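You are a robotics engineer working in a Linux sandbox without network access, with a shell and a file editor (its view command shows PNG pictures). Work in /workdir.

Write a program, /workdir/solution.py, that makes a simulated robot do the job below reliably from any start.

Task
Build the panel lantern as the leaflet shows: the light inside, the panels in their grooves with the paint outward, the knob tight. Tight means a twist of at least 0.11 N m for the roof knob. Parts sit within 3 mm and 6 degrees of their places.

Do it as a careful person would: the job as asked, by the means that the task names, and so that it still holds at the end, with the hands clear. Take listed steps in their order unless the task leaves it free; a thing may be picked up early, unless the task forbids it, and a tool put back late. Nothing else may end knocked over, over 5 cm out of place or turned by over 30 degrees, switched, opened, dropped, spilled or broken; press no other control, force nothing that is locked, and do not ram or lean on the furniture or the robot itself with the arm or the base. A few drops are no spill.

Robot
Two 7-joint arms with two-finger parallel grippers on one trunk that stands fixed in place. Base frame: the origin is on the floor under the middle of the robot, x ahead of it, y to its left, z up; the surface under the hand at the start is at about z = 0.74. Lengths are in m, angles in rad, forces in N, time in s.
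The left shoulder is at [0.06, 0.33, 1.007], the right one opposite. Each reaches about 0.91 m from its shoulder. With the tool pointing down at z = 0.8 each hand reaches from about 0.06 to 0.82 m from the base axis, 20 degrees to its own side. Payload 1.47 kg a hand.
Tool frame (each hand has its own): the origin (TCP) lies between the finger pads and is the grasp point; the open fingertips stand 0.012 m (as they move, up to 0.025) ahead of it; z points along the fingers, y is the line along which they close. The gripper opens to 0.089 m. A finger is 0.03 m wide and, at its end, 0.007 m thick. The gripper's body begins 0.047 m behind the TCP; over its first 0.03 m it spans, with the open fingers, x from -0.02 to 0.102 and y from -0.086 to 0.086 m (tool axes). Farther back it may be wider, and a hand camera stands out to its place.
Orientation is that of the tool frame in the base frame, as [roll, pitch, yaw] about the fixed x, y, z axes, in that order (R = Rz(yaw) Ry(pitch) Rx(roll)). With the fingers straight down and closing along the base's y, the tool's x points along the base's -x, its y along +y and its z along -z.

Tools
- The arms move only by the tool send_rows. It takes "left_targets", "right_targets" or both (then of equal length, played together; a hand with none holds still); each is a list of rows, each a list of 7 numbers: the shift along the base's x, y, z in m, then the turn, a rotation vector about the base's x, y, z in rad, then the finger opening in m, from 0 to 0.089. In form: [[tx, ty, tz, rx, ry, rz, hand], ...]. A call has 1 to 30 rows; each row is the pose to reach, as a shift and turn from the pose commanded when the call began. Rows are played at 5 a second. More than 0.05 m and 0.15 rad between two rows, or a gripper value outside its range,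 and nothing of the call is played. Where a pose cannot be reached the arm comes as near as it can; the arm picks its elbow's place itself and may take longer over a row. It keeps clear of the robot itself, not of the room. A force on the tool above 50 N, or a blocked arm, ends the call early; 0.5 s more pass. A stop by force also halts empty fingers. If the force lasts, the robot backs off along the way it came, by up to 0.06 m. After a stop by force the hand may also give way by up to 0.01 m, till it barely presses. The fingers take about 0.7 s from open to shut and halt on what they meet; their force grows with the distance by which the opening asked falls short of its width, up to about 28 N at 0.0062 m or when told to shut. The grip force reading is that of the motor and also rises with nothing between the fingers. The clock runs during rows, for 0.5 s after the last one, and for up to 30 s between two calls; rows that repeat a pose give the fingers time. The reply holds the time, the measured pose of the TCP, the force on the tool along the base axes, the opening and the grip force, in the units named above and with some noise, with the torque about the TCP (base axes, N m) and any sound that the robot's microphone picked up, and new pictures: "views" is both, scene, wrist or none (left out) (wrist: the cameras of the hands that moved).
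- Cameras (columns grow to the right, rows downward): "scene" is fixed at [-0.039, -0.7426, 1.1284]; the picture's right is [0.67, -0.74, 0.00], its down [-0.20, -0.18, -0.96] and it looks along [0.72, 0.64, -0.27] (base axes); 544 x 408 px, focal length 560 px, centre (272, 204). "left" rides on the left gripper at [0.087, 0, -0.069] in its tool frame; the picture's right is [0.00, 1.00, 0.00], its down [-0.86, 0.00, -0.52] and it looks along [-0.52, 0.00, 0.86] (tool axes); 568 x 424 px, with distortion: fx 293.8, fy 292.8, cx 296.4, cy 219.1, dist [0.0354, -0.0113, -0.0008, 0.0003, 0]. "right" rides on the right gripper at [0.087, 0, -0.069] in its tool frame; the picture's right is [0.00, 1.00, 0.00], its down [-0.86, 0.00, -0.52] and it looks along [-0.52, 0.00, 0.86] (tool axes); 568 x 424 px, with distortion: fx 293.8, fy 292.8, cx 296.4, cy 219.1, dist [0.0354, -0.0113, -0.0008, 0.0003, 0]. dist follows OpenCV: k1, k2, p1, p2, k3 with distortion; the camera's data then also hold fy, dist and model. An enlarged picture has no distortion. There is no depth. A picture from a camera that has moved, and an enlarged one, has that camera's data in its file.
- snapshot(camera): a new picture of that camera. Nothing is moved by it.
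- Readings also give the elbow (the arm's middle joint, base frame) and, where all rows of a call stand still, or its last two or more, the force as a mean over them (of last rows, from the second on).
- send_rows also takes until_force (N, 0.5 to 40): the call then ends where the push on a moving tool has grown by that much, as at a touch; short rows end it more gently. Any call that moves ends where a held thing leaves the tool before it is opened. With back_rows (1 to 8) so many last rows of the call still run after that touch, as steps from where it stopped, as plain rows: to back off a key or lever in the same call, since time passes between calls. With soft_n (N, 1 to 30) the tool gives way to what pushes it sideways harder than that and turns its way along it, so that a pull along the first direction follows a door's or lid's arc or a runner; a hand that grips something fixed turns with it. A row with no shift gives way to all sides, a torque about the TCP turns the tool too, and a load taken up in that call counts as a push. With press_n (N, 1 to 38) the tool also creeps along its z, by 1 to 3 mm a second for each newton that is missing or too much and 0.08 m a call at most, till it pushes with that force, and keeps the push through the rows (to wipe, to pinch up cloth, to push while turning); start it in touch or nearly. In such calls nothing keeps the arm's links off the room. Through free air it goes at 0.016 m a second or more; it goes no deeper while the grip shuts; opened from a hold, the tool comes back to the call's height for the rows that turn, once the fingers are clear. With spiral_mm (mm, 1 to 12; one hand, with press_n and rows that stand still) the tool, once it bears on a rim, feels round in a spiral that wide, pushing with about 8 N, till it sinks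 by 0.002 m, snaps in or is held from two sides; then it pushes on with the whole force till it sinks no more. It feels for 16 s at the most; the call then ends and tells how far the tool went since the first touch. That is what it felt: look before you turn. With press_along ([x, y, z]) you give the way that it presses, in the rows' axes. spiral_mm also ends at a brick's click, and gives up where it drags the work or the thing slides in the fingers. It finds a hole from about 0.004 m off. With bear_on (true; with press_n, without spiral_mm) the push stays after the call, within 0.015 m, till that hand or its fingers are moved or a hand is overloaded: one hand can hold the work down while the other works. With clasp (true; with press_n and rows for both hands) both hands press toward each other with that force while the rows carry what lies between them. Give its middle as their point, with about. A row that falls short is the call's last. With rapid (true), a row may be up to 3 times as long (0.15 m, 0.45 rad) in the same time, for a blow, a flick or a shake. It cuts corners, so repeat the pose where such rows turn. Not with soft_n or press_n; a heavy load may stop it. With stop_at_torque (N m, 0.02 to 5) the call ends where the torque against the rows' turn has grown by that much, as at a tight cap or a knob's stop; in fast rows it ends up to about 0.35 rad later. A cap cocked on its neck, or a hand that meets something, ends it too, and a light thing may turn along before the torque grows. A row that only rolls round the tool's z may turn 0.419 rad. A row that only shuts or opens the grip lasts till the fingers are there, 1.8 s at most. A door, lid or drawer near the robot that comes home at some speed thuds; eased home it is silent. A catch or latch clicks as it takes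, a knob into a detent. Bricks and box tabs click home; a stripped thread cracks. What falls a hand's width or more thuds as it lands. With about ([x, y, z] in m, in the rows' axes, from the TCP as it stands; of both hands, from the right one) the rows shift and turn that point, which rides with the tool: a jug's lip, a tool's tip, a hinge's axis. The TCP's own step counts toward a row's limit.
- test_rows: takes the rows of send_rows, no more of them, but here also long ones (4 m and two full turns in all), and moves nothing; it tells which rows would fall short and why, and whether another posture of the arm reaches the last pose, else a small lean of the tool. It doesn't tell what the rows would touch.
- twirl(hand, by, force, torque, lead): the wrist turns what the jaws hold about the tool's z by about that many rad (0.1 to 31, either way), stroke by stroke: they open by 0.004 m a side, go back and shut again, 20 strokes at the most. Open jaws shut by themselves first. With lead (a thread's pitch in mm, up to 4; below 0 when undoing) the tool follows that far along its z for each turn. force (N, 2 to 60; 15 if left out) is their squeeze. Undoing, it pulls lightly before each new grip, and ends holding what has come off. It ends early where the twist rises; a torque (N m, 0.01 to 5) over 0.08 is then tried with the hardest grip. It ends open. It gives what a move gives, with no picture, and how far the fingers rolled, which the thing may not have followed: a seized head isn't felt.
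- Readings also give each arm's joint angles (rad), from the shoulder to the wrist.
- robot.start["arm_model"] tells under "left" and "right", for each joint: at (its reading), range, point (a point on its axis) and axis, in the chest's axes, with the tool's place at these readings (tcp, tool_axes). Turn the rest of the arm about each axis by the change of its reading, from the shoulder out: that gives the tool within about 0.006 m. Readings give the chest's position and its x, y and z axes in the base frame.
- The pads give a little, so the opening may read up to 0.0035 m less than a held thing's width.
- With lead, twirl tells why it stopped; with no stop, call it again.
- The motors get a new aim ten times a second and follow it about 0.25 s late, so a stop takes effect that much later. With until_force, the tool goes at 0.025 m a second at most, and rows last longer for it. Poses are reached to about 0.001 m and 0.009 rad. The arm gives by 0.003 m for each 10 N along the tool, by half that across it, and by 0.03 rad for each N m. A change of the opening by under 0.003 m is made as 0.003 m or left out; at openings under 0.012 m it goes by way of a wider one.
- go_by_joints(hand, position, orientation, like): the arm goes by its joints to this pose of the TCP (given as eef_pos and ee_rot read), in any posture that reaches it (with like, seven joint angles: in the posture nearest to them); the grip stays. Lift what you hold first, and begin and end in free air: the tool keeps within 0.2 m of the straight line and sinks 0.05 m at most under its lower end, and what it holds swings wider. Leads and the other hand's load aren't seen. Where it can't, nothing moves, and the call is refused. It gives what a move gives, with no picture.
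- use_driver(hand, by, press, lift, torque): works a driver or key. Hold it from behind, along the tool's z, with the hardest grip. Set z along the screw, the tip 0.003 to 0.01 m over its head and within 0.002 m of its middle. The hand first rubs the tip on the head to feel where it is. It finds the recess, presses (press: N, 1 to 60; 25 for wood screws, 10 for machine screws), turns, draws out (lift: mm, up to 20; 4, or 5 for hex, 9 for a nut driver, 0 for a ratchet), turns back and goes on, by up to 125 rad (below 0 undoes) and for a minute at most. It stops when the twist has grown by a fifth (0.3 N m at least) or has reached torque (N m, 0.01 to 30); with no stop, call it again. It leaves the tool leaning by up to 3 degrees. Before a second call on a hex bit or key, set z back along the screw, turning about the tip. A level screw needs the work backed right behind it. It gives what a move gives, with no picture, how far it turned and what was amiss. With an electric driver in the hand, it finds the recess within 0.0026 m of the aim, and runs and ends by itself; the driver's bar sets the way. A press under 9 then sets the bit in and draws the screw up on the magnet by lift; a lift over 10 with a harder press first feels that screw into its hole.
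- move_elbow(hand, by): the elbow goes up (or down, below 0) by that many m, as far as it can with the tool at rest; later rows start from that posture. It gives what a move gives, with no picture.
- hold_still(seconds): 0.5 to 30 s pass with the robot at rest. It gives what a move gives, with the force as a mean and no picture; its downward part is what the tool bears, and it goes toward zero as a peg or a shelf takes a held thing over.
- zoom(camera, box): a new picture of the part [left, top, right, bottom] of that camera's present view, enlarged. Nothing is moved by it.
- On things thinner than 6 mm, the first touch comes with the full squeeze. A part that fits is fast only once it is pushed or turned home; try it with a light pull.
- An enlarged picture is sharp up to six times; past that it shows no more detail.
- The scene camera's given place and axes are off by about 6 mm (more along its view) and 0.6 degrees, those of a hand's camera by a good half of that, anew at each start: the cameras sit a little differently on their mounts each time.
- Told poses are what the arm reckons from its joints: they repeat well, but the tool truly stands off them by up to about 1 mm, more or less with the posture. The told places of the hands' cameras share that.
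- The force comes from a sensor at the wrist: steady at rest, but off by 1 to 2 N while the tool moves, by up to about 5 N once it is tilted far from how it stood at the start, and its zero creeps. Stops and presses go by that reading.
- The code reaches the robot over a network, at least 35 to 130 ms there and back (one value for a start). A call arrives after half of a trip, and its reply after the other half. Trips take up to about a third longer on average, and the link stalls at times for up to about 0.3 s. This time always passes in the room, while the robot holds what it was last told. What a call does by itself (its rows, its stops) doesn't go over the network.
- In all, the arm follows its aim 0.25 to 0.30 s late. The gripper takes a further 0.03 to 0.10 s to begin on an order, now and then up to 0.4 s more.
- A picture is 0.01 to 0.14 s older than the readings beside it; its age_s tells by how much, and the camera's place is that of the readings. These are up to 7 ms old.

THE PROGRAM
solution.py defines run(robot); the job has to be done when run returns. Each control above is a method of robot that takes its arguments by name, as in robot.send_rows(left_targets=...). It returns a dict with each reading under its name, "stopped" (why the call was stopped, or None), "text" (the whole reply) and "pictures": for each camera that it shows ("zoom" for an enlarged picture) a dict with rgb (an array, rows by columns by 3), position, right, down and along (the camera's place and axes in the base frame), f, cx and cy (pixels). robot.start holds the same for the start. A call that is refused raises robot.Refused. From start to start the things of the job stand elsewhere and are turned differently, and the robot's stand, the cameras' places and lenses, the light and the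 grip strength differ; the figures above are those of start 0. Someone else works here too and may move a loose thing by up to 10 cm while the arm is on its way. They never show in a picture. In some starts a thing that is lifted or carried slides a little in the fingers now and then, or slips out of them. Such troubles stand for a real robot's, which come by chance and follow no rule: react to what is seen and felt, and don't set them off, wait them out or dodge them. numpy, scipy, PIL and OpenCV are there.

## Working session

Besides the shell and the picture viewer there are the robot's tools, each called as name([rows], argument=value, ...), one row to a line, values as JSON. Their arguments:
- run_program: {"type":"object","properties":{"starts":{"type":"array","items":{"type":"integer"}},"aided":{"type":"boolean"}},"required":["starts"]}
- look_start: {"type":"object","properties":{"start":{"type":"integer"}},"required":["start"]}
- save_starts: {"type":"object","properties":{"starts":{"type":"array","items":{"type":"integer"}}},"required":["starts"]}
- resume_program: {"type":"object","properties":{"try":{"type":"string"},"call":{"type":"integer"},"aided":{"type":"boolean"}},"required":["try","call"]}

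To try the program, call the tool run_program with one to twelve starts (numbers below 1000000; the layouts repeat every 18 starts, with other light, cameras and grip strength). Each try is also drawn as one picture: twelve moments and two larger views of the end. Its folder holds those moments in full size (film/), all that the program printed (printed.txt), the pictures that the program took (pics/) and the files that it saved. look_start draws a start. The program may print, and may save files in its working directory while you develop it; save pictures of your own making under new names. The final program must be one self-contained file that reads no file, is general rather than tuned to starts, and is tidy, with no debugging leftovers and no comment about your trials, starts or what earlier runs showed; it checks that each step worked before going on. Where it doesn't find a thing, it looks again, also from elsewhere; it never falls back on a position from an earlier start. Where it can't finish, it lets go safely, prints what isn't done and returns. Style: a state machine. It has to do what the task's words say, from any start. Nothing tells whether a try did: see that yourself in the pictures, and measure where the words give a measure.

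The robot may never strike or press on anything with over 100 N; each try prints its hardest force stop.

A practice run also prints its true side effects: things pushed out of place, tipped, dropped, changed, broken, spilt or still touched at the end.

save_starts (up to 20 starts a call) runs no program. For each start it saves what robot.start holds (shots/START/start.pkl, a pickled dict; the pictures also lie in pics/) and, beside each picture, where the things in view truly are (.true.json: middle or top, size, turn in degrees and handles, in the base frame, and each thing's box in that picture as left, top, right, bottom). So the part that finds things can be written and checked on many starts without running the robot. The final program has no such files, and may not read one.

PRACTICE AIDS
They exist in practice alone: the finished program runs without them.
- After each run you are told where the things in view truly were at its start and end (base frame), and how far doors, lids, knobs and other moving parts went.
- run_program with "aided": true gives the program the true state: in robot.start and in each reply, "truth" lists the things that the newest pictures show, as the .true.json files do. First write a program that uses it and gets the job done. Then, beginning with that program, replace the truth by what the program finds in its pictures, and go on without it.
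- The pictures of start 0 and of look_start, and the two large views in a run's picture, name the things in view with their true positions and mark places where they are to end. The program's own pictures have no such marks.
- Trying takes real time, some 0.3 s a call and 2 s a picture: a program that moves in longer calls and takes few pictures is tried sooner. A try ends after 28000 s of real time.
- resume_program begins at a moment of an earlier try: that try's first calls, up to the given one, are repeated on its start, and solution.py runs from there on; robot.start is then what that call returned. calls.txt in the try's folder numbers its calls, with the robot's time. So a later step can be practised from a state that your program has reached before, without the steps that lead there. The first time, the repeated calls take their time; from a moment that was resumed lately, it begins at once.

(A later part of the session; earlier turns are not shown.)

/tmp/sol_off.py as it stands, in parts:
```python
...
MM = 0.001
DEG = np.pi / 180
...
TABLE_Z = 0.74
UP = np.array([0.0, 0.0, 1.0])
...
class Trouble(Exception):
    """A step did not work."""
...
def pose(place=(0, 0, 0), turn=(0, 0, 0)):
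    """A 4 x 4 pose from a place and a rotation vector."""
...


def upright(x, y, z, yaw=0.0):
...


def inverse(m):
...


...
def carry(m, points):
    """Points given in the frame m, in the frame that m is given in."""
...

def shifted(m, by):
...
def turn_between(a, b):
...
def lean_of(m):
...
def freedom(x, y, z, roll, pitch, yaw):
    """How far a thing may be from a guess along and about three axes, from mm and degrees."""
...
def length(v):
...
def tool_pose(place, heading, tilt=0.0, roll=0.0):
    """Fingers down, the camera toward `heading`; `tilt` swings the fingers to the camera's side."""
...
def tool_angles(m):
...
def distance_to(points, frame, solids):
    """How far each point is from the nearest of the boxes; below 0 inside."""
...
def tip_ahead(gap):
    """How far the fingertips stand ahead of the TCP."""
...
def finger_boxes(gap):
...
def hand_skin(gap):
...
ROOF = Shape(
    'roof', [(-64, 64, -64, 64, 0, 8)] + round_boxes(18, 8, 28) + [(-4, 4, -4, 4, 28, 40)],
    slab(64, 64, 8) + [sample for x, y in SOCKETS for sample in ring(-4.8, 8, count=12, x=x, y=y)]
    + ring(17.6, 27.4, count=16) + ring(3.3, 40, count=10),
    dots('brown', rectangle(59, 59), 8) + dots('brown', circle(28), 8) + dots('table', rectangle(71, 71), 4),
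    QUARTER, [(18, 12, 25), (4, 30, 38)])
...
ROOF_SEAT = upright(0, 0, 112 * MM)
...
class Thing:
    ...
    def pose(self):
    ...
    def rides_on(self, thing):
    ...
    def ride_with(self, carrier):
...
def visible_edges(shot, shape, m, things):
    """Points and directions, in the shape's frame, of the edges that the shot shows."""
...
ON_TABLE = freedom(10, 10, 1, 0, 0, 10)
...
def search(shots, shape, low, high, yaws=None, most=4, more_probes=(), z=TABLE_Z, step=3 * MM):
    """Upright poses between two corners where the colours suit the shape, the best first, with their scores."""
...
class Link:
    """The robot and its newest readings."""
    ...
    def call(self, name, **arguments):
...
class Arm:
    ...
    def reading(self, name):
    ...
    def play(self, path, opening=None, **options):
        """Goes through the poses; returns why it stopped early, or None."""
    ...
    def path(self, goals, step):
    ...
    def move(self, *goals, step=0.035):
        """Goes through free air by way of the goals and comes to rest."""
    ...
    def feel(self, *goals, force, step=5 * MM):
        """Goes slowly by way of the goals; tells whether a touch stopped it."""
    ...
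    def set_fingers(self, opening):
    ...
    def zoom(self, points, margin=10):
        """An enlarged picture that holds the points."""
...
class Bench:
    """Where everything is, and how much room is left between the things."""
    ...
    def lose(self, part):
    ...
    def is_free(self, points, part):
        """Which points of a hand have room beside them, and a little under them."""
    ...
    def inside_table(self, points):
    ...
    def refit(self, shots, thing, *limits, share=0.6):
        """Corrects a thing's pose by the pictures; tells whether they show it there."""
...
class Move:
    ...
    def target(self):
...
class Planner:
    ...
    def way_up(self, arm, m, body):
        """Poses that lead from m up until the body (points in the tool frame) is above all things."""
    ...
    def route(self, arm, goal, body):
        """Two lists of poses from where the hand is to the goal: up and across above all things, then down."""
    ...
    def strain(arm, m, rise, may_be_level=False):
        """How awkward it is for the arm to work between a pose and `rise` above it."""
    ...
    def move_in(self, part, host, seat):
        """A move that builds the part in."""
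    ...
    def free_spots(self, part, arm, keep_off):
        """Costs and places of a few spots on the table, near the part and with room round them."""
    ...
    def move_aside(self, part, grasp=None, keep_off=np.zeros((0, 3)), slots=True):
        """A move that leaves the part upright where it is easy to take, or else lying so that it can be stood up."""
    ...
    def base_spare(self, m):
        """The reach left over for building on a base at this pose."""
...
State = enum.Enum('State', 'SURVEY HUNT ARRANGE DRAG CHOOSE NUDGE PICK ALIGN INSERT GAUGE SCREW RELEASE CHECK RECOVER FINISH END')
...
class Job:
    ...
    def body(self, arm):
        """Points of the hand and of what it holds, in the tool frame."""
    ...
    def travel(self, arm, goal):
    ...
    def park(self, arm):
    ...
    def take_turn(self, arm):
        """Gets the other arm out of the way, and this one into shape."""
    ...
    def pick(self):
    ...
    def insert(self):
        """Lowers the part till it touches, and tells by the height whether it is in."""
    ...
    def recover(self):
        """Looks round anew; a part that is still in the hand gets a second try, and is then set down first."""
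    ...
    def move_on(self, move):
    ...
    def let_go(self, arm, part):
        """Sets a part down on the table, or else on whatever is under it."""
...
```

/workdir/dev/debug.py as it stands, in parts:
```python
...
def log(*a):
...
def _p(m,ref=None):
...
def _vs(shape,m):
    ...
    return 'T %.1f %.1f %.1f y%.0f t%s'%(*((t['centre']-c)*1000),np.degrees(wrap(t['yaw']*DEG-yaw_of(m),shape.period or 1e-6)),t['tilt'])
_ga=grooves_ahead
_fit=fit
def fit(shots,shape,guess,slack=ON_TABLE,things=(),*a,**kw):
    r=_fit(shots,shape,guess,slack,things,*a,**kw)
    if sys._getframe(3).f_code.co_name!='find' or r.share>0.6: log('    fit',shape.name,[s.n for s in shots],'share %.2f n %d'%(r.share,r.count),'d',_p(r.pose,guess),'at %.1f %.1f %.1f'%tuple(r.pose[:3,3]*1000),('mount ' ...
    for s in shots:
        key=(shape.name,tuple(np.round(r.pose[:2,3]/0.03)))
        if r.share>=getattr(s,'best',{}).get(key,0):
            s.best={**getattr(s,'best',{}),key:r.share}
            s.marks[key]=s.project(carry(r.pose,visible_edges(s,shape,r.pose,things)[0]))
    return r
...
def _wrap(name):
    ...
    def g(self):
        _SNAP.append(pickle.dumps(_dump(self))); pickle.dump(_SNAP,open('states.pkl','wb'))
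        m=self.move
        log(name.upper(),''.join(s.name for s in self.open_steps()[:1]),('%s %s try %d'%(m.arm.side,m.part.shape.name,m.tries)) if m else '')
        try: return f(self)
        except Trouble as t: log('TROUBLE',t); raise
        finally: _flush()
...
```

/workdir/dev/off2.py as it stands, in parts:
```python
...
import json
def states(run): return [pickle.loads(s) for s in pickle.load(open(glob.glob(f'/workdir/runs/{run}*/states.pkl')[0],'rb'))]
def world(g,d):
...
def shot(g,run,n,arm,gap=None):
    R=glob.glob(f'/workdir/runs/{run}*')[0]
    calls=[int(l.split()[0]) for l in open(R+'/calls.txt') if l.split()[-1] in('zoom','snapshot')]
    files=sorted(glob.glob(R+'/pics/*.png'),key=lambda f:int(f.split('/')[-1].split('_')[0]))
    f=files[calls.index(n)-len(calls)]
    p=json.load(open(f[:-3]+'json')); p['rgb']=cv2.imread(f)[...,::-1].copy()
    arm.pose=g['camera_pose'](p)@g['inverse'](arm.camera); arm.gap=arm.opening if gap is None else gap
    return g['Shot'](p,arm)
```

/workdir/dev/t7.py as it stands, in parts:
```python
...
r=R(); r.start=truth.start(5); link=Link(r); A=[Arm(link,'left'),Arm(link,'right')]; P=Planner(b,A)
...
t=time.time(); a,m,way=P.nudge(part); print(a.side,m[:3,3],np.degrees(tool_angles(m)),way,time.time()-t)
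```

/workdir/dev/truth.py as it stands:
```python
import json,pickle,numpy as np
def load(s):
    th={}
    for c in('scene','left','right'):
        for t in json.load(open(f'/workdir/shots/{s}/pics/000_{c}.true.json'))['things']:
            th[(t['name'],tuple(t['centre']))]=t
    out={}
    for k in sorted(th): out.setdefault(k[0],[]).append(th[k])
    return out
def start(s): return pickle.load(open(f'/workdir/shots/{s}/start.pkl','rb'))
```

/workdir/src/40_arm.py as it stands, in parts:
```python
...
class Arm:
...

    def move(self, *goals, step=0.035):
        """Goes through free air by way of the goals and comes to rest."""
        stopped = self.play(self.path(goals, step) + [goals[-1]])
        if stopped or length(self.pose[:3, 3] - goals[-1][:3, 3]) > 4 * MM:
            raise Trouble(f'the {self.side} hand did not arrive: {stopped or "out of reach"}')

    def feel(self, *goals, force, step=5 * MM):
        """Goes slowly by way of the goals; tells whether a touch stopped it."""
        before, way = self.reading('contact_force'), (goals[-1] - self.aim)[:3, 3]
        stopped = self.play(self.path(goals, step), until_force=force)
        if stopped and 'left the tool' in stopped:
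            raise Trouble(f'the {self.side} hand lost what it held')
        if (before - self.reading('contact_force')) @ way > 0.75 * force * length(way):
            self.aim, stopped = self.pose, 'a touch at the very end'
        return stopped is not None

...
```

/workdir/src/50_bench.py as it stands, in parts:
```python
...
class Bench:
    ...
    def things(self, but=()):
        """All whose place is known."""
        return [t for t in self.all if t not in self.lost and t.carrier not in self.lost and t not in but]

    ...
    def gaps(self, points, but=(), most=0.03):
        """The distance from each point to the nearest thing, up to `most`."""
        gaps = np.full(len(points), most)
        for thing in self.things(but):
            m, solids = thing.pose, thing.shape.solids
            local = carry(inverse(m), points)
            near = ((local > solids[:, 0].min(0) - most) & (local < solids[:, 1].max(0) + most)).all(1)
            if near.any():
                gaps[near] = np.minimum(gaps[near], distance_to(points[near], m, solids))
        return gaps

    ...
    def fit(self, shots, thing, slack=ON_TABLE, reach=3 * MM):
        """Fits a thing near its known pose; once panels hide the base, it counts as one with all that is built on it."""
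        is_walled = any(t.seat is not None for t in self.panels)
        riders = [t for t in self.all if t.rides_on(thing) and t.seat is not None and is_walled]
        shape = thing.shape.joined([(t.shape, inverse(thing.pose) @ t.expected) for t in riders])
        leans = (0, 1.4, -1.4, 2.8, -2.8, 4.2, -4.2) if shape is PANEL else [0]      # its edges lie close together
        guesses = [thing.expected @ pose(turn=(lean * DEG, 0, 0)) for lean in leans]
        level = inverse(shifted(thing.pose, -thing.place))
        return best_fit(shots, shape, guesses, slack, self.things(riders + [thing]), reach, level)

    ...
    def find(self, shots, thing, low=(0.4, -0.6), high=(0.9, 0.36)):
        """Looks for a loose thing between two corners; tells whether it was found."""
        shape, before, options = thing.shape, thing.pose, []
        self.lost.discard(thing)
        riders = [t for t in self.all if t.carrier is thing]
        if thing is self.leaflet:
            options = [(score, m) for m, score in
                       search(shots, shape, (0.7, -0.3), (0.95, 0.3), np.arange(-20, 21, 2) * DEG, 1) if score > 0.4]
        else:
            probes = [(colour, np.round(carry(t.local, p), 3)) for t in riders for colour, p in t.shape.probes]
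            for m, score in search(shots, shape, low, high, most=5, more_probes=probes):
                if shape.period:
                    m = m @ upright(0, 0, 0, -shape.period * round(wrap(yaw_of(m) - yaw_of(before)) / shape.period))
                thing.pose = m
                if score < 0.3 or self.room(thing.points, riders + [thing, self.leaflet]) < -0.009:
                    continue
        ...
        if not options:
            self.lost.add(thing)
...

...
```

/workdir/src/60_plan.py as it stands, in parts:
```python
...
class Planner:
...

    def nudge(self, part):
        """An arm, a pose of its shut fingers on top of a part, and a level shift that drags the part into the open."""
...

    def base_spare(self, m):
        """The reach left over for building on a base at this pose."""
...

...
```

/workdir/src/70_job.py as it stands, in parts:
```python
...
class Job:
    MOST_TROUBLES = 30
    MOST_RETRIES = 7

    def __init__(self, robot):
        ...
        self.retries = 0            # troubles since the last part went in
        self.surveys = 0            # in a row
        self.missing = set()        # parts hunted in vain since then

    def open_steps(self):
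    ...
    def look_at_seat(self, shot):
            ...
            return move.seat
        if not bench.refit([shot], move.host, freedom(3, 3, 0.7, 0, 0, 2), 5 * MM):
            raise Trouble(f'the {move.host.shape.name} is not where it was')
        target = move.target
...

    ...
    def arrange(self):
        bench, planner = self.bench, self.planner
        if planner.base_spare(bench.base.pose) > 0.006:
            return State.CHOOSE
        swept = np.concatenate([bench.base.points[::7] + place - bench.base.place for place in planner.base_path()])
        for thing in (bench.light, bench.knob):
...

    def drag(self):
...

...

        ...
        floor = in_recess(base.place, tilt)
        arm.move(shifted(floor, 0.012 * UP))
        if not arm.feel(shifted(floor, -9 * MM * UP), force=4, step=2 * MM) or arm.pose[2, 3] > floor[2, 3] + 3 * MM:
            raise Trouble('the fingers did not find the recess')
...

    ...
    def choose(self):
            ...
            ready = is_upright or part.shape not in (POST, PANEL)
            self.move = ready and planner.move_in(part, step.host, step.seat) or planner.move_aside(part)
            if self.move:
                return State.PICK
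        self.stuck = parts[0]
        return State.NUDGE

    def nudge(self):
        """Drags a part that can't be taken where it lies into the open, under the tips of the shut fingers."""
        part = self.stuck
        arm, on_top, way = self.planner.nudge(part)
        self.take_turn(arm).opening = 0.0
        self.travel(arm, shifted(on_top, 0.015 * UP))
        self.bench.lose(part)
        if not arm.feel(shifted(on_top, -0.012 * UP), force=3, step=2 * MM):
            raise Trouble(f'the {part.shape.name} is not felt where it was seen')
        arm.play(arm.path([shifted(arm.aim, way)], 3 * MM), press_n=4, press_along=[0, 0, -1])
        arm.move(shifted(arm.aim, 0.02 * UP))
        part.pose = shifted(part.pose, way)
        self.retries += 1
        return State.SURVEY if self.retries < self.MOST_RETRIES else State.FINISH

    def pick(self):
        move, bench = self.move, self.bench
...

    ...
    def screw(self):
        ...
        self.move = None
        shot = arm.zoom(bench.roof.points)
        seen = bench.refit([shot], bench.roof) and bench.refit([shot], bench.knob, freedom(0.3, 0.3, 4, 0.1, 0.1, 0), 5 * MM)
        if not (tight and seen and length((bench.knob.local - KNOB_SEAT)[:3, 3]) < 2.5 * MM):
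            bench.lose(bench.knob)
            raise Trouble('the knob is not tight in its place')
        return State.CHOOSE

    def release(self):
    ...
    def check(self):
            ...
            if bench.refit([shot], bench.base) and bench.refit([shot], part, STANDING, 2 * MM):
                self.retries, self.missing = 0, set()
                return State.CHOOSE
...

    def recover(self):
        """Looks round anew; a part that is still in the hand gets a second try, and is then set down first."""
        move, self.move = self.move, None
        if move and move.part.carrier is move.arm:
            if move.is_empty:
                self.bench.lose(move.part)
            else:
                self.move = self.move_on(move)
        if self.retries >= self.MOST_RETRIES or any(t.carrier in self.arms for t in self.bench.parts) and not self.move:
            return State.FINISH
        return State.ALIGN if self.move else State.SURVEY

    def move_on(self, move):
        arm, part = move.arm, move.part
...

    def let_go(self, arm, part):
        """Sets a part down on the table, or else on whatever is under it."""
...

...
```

```bash
cd /workdir; cat > dev/e11.py <<'E'
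import sys; sys.path.insert(0,'dev'); from ed import *
# elbow
cut(A,'    def move(self, *goals','    def feel(','''    def move(self, *goals, step=0.035):
        """Goes through free air by way of the goals and comes to rest."""
        for may_retry in (True, False):
            stopped = self.play(self.path(goals, step) + [goals[-1]])
            if not stopped and length(self.pose[:3, 3] - goals[-1][:3, 3]) < 4 * MM:
                return
            if stopped or not may_retry:
                raise Trouble(f'the {self.side} hand did not arrive: {stopped or "out of reach"}')
            self.link.call('move_elbow', hand=self.side, by=0.15)       # a lowered elbow shortens the reach
            self.aim, goals = self.pose, goals[-1:]

''')
# bench
sub(B,"leans = (0, 1.4, -1.4, 2.8, -2.8, 4.2, -4.2) if","leans = (0, 1.4, -1.4, 2.8, -2.8, 4.2, -4.2, 6, -6, 8, -8) if")
sub(B,'''            for m, score in search(shots, shape, low, high, most=5, more_probes=probes):
''','''            if self.roof in riders:
                places = [(m @ inverse(ROOF_SEAT), score) for m, score in search(shots, ROOF, low, high, z=TABLE_Z + ROOF_SEAT[2, 3])]
            else:
                places = search(shots, shape, low, high, most=5, more_probes=probes)
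            for m, score in places:
''')
sub(B,"riders = [t for t in self.all if t.carrier is thing]","riders = [t for t in self.all if t.rides_on(thing)]")
sub(B,"return [t for t in self.all if t not in self.lost and t.carrier not in self.lost and t not in but]",
 "return [t for t in self.all if t not in self.lost and t not in but and not any(map(t.rides_on, self.lost))]")
# nudge
cut(P,'    def nudge(self','    def base_spare','''    def ways_out(self, part):
        """Level shifts that would bring a part into the open, the best first."""
        bench, points, options = self.bench, part.points[::2] + 3 * MM * UP, []
        before, low = np.minimum(bench.gaps(points, [part]), 2 * MM), part.points[:, 2].min()
        for angle, far in itertools.product(np.arange(16) * 22.5 * DEG, (0.03, 0.06, 0.09, 0.13)):
            way = far * np.array([np.cos(angle), np.sin(angle), 0])
            spot = (part.middle + way) * (1, 1, 0)
            floor = low if bench.room([spot + (low - 6 * MM) * UP], [part]) < -3 * MM else TABLE_Z
            outline = (points + way) * (1, 1, 0) + (floor + 0.02) * UP
            rub = max((before - bench.gaps(points + share * way, [part])).max() for share in np.arange(0.01, far + MM, 0.01) / far)
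            if bench.inside_table(outline[::5]) > 0.005 and rub < 4 * MM:
                room = 8 * bench.room(outline, [part], 0.02) + 5 * bench.room([spot + (floor + 0.09) * UP], [part], 0.1)
                remote = max(0, min(length((spot - arm.shoulder)[:2]) for arm in self.arms) - 0.62)
                options.append((far - room + 50 * rub + 3 * remote, way))
        return [way for _, way in sorted(options, key=lambda option: option[0])]

    def nudge(self, part):
        """An arm, a pose of its shut fingers behind a part, and a level shift that pushes the part into the open."""
        bench, hand, fingers = self.bench, hand_skin(0.0), finger_boxes(0.0)
        arms = sorted(self.arms, key=lambda arm: length(part.middle - arm.shoulder))
        for way, floor in itertools.product(self.ways_out(part)[:24], TABLE_Z + np.array([0, 8, 22, 24]) * MM):
            ahead = way / length(way)
            leans = itertools.product(((0, 0), (25, 0), (-25, 0), (0, 20), (0, -20)), np.arange(4) * 90, arms)
            for (tilt, roll), turn, arm in leans:
                m = tool_pose((0, 0, 0), np.arctan2(way[1], way[0]) + turn * DEG, tilt * DEG, roll * DEG)
                m = shifted(m, (part.middle - tip_ahead(0) * m[:3, 2]) * (1, 1, 0) + (floor + MM - carry(m, hand)[:, 2].min()) * UP)
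                if self.strain(arm, m, 0.02) == np.inf or distance_to(part.points, m, fingers).min() > 4 * MM:
                    continue
                while min(distance_to(part.points, shifted(m, up * UP), fingers).min() for up in (0, 0.02, 0.05, 0.08)) < 4 * MM:
                    m = shifted(m, -2 * MM * ahead)
                push = way + 6 * MM * ahead
                tools = [shifted(m, share * push) for share in np.linspace(0, 1, 8)]
                if (distance_to(part.points, shifted(m, 0.012 * ahead), fingers).min() < -2 * MM
                        and all(self.strain(arm, tool, 0.02) < np.inf for tool in tools[::7])
                        and all(bench.is_free(carry(tool, hand), part).all() for tool in tools + self.way_up(arm, m, hand))):
                    return arm, m, push
        raise Trouble(f'there is no way to take the {part.shape.name}')

''')
sub(B,'''        gaps = np.full(len(points), most)
''','''        points = np.asarray(points)
        gaps = np.full(len(points), most)
''')
cut(J,'    def nudge(self)','    def pick(self)','''    def nudge(self):
        """Pushes a part that can't be taken where it lies into the open."""
        part = self.stuck
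        arm, behind, way = self.planner.nudge(part)
        self.take_turn(arm).opening = 0.0
        self.travel(arm, shifted(behind, 0.01 * UP))
        self.bench.lose(part)
        if arm.feel(shifted(behind, -4 * MM * UP), force=3, step=MM):
            arm.move(shifted(arm.aim, 1.2 * MM * UP))
        arm.feel(shifted(arm.aim, way), force=4)
        arm.move(shifted(arm.aim, -5 * MM * way / length(way) + 2 * MM * UP))
        part.pose = shifted(part.pose, way)
        return State.SURVEY

''')
sub(J,'''            self.move = ready and planner.move_in(part, step.host, step.seat) or planner.move_aside(part)
            if self.move:
                return State.PICK
        self.stuck = parts[0]
        return State.NUDGE
''','''            self.move = ready and planner.move_in(part, step.host, step.seat) or planner.move_aside(part)
            if self.move:
                break
        self.stuck = parts[0]
        self.detours += not self.move or self.move.host is not step.host
        return State.FINISH if self.detours > self.MOST_DETOURS else State.PICK if self.move else State.NUDGE
''')
sub(J,"    MOST_RETRIES = 7\n","    MOST_RETRIES = 10\n    MOST_DETOURS = 12\n")
sub(J,"        self.surveys = 0            # in a row\n        self.missing = set()        # parts hunted in vain since then\n",
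 "        self.detours = 0            # parts set down elsewhere or pushed since then\n        self.missing = set()        # parts hunted in vain since then\n        self.surveys = 0            # in a row\n")
sub(J,"self.retries, self.missing = 0, set()","self.retries, self.detours, self.missing = 0, 0, set()")
# seat out of view
sub(J,'''        if not bench.refit([shot], move.host, freedom(3, 3, 0.7, 0, 0, 2), 5 * MM):
''','''        in_view = len(visible_edges(shot, move.host.shape, move.host.pose, [move.part])[0]) >= 20
        if in_view and not bench.refit([shot], move.host, freedom(3, 3, 0.7, 0, 0, 2), 5 * MM):
''')
# arrange
sub(J,'''        if planner.base_spare(bench.base.pose) > 0.006:
            return State.CHOOSE
''','''        built = [t for t in bench.parts if t.seat is not None]
        if planner.base_spare(bench.base.pose) > (-0.004 if built else 0.006) or len(built) > 1:
            return State.CHOOSE
        if bench.light in built:
            bench.light.ride_with(None)
''')
sub(J,'''        arm.move(shifted(floor, 0.012 * UP))
        if not arm.feel(shifted(floor, -9 * MM * UP), force=4, step=2 * MM)''','''        if not arm.feel(shifted(floor, -9 * MM * UP), force=4, step=2 * MM)''')
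# screw
cut(J,'        shot = arm.zoom(bench.roof.points)\n        seen','        if not (tight and seen','''        shot = arm.zoom(bench.roof.points)
        turned = [bench.roof.pose @ upright(0, 0, 0, turn * DEG) for turn in (-5, 0, -10, -15, -20)]    # it gives a little
        roof = best_fit([shot], ROOF, turned, ON_TABLE, [bench.knob])
        if roof.share > 0.6:
            bench.base.pose = roof.pose @ inverse(bench.roof.local)
        seen = roof.share > 0.6 and bench.refit([shot], bench.knob, freedom(0.3, 0.3, 4, 0.1, 0.1, 0), 5 * MM)
''')
# recover
cut(J,'    def recover(self)','    def move_on','''    def recover(self):
        """Looks round anew; a part that is still in the hand gets a second try, and is then set down first."""
        move, self.move = self.move, None
        if move and move.part.carrier is move.arm and not move.is_empty:
            self.move = self.move_on(move)
        if not self.move:
            self.let_go()
        return State.FINISH if self.retries >= self.MOST_RETRIES else State.ALIGN if self.move else State.SURVEY

''')
cut(J,'    def let_go(self','        left = ','''    def let_go(self):
        """Sets down on the table whatever a hand still holds, if only by its flame, peg or stud."""
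        for part in [t for t in self.bench.parts if t.carrier in self.arms]:
            arm = part.carrier
            with contextlib.suppress(Trouble):
                arm.set_fingers(0)
                if arm.gap > 2 * MM:
                    part.pose = shifted(part.pose, -0.02 * UP)
                    for _, spot in self.planner.free_spots(part, arm, np.zeros((0, 3)))[:1]:
                        above = shifted(arm.aim, (spot - part.middle) * (1, 1, 0))
                        arm.move(*self.planner.route(arm, above, self.body(arm))[0])
                    arm.feel(shifted(arm.aim, (TABLE_Z - 0.03 - part.points[:, 2].min()) * UP), force=3)
                    arm.set_fingers(arm.gap + 0.014)
            self.bench.lose(part)

    def finish(self):
        self.let_go()
        for arm in self.arms:
            try:
                self.park(arm)
            except Trouble as trouble:
                print(f'FINISH: {trouble}')
''')
# dev log: only the best of best_fit
sub(D,"    if sys._getframe(3).f_code.co_name!='find' or r.share>0.6: log(","    if not _QUIET[0] and sys._getframe(1).f_code.co_name!='judge': log(")
sub(D,"_ga=grooves_ahead\n","""_QUIET=[0]; _bf=best_fit
def best_fit(shots,shape,guesses,*a):
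    guesses=list(guesses); _QUIET[0]=1
    try: r=_bf(shots,shape,guesses,*a)
    finally: _QUIET[0]=0
    if sys._getframe(2).f_code.co_name!='find' or r.share>0.6: log('    fit',shape.name,[s.n for s in shots],'share %.2f n %d'%(r.share,r.count),'d',_p(r.pose,guesses[0]),'at %.1f %.1f %.1f'%tuple(r.pose[:3,3]*1000),_vs(shape,r.pose))
    return r
_loc=Bench.locate
def locate(self,part,shots,cloud,hunches):
    merit,m=_loc(self,part,shots,cloud,hunches)
    log('    LOCATE',part.shape.name,'merit %.2f cloud %d'%(merit,len(cloud)),*(('mid %.0f %.0f %.0f lean %.0f'%(*(carry(m,part.shape.middle)*1000),lean_of(m)/DEG),_vs(part.shape,m)) if m is not None else ())); return merit,m
Bench.locate=locate
""")
sub(D,"        try: return f(self)\n","        try:\n            r=f(self); m=self.move\n            if name=='choose' and m: log('   PLAN',m.part.shape.name,'lean %.0f'%(lean_of(m.part.pose)/DEG),'to',m.host.shape.name if m.host else 'table lean %.0f'%(lean_of(m.seat)/DEG),'w %.0f ov %.0f'%(m.grasp.width*1000,m.grasp.overlap*1000))\n            return r\n")
E
python3 dev/e11.py && python3 build.py dev && cd dev && python3 t8.py | grep -A1 " 10 \["; cat t7.py | head -30
```

```text
027_start8 10 [ 0.607 -0.015] [(0.607, -0.015, 0.28), (0.604, 0.135, 0.28), (0.76, 0.348, 0.28)]
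   find True [ 0.0013  0.     -0.0001] -10.9
--
027_start9 10 [ 0.532 -0.009] [(0.532, -0.009, 0.28), (0.616, 0.15, 0.28), (0.538, 0.354, 0.27)]
   find True [ 0.0008  0.0009 -0.0011] 0.2
from off2 import *
g=load(); globals().update({k:v for k,v in g.items() if k[0]!='_'})
# held panel fits
for run,calls in (('026_start5',(301,561,563,599,601,609)),('026_start4',(695,697,721,723,755,757))):
  S=states(run)
  for n in calls:
    d=[x for x in S if x['call']<n and x['state']=='ALIGN'][-1]; b,arms=world(g,d); m=d['move']; arm=(b.all+arms)[m['arm']]; part=b.all[m['part']]
    try: sh=shot(g,run,n,arm,0.0041)
    except ValueError: continue
    gr=Grasp(*m['grasp']); o=''
    for down in (0,2,4,8,12,16,20,22,24):
        r=fit([sh],PANEL_END_ON,shifted(part.pose,-down*MM*UP),gr.slack,b.things([part,b.base]),2*MM,gr.pads); o+=' %d:%.2f/%d'%(down,r.share,r.count)
    print(run,n,o)
d=states('026_start5')[-2]; b,arms=world(g,d)
class R: pass
import truth
r=R(); r.start=truth.start(5); link=Link(r); A=[Arm(link,'left'),Arm(link,'right')]; P=Planner(b,A)
part=[p for p in b.panels if p.seat is None][0]; print(part.middle,np.degrees(lean_of(part.pose)),part.pose[2,:3])
t=time.time(); a,m,way=P.nudge(part); print(a.side,m[:3,3],np.degrees(tool_angles(m)),way,time.time()-t)
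```

```bash
cd /workdir; cat > dev/t9.py <<'E'
from off2 import *
g=load(); globals().update({k:v for k,v in g.items() if k[0]!='_'})
import truth
def planner(d):
    b,arms=world(g,d)
    class R: pass
    r=R(); r.start=truth.start(5); link=Link(r); A=[Arm(link,'left'),Arm(link,'right')]
    for a,v in zip(A,d['arms']): a.shoulder=v['shoulder']
    return b,Planner(b,A)
if __name__=='__main__':
  for d in (states('026_start5')[-2],[s for s in states('027_start1') if s['state']=='NUDGE'][0]):
    b,P=planner(d)
    part=[p for p in b.panels if p.seat is None][0]; print(part.middle,np.degrees(lean_of(part.pose)),part.pose[2,:3],b.panel_block.place,b.base.place)
    t=time.time(); print([w[:2].round(2).tolist() for w in P.ways_out(part)[:5]]); a,m,way=P.nudge(part); print(a.side,m[:3,3],np.degrees(tool_angles(m)),way,time.time()-t)
E
cd dev; python3 t9.py; cd ..
cat > dev/drop.py <<'E'
_DICE=[None]; _DROPPED=set()
def _force_drop(self):
    """opens the fingers somewhere on the way"""
    m=self.move; arm=self.take_turn(m.arm); dice=_DICE[0]
    hover=shifted(m.target@inverse(m.part.local),(m.entry+8*MM)*UP)
    route=self.planner.route(arm,hover,self.body(arm)); path=arm.path(route[0]+route[1],0.035)
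    k=int(dice.integers(len(path))); n=len(path); path=(path+[path[-1]]*2)[:k+2]
    if k>26: arm.play(path[:k-26]); path=path[k-26:]; k=26
    rows=[[*map(float,(p-arm.aim)[:3,3]),*map(float,turn_between(arm.aim,p)),0.0 if i<k else min(.089,m.grasp.width+0.008)] for i,p in enumerate(path)]
    self.link.call('send_rows',**{arm.side+'_targets':rows[:30]}); arm.aim=arm.pose; arm.opening=0.0; arm.set_fingers(0)
    log('FORCED DROP',m.part.shape.name,k,'of',n)
    raise Trouble('forced drop')
_al=Job.align
def _align(self):
    m=self.move
    if _DICE[0] is None: _DICE[0]=np.random.default_rng(int(self.arms[1].mount[0,3]*1e7)%100000+globals().get('SEED',0))
    if m.part not in _DROPPED and m.host in (self.bench.base,self.bench.roof):
        _DROPPED.add(m.part)
        if _DICE[0].random()<ODDS[m.part.shape.name]: _force_drop(self)
    return _al(self)
Job.align=_align
_ch=Job.choose
def _choose(self):
    if self.link.readings['time_s']>CAP: log('CAPPED'); return State.FINISH
    return _ch(self)
Job.choose=_choose
E
cat > dev/torq.py <<'E'
_scr=Job.screw
def _screw(self):
    arm=self.move.arm; r=_scr(self)
    def yaws():
        arm.zoom(self.bench.roof.points); T=_TRUTH[0]
        if isinstance(T,dict): T=T.get('things',sum((v if isinstance(v,list) else v.get('things',[]) for v in T.values() if isinstance(v,(list,dict))),[]))
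        log('TORQ yaws',[(t['name'],t['yaw']) for t in T if 'roof' in t['name']])
    yaws(); arm.set_fingers(0); out=[]
    for sign,n in ((-1,8),(1,16)):
        for k in range(n):
            arm.move(arm.aim@pose(turn=(0,0,-sign*1.5*DEG)),arm.aim@pose(turn=(0,0,-sign*1.5*DEG))); out.append(float(arm.reading('ft_torque')[2]))
        log('TORQ',out); out=[]; yaws()
    arm.set_fingers(0.045); return r
Job.screw=_screw
E
echo "ODDS=dict(light=.5,post=.2,panel=.45,roof=.8,knob=.3); CAP=2000" > dev/want.py; python3 build.py dev +dev/drop.py +dev/want.py +dev/torq.py
```

```text
Traceback (most recent call last):
  File "/workdir/dev/t9.py", line 11, in <module>
    for d in (states('026_start5')[-2],[s for s in states('027_start1') if s['state']=='NUDGE'][0]):
                                       ~~~~~~~~~~~~~~~~~~~~~~~~~~~~~~~~~~~~~~~~~~~~~~~~~~~~~~~~^^^
IndexError: list index out of range
```

```bash
cd /workdir; sed -i "s#glob.glob(f'/workdir/runs/{run}\*/states.pkl')\[0\]#min(glob.glob(f'/workdir/runs/{run}*/states.pkl'),key=len)#; s#R=glob.glob(f'/workdir/runs/{run}\*')\[0\]#R=min(glob.glob(f'/workdir/runs/{run}*'),key=len)#" dev/off2.py; cd dev; python3 t9.py
```

```text
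[0.6061711  0.11253891 0.755255  ] 91.69565074631164 [-0.34104393 -0.93958153 -0.02959037] [0.62382681 0.18440873 0.74      ] [ 0.59580921 -0.0191128   0.73959754]
[[-0.13, 0.0], [-0.06, 0.0], [-0.09, 0.0], [-0.03, 0.0], [0.03, -0.01]]
right [0.66573243 0.11253891 0.77772508] [-1.27222187e-14  2.50000000e+01  0.00000000e+00] [-1.36000000e-01  1.66551965e-17  0.00000000e+00] 2.398308277130127
[0.58985154 0.07290136 0.76391985] 89.81416484002162 [-0.00309907  0.99998994  0.00324343] [0.60919296 0.07502306 0.74      ] [ 0.56784053 -0.07035863  0.74141344]
[[0.02, 0.02], [0.01, 0.03], [0.0, 0.03], [-0.01, 0.03], [-0.02, 0.02]]
right [0.54035406 0.02340388 0.7877    ] [135.  -0.   0.] [0.02545584 0.02545584 0.        ] 3.905548334121704
```

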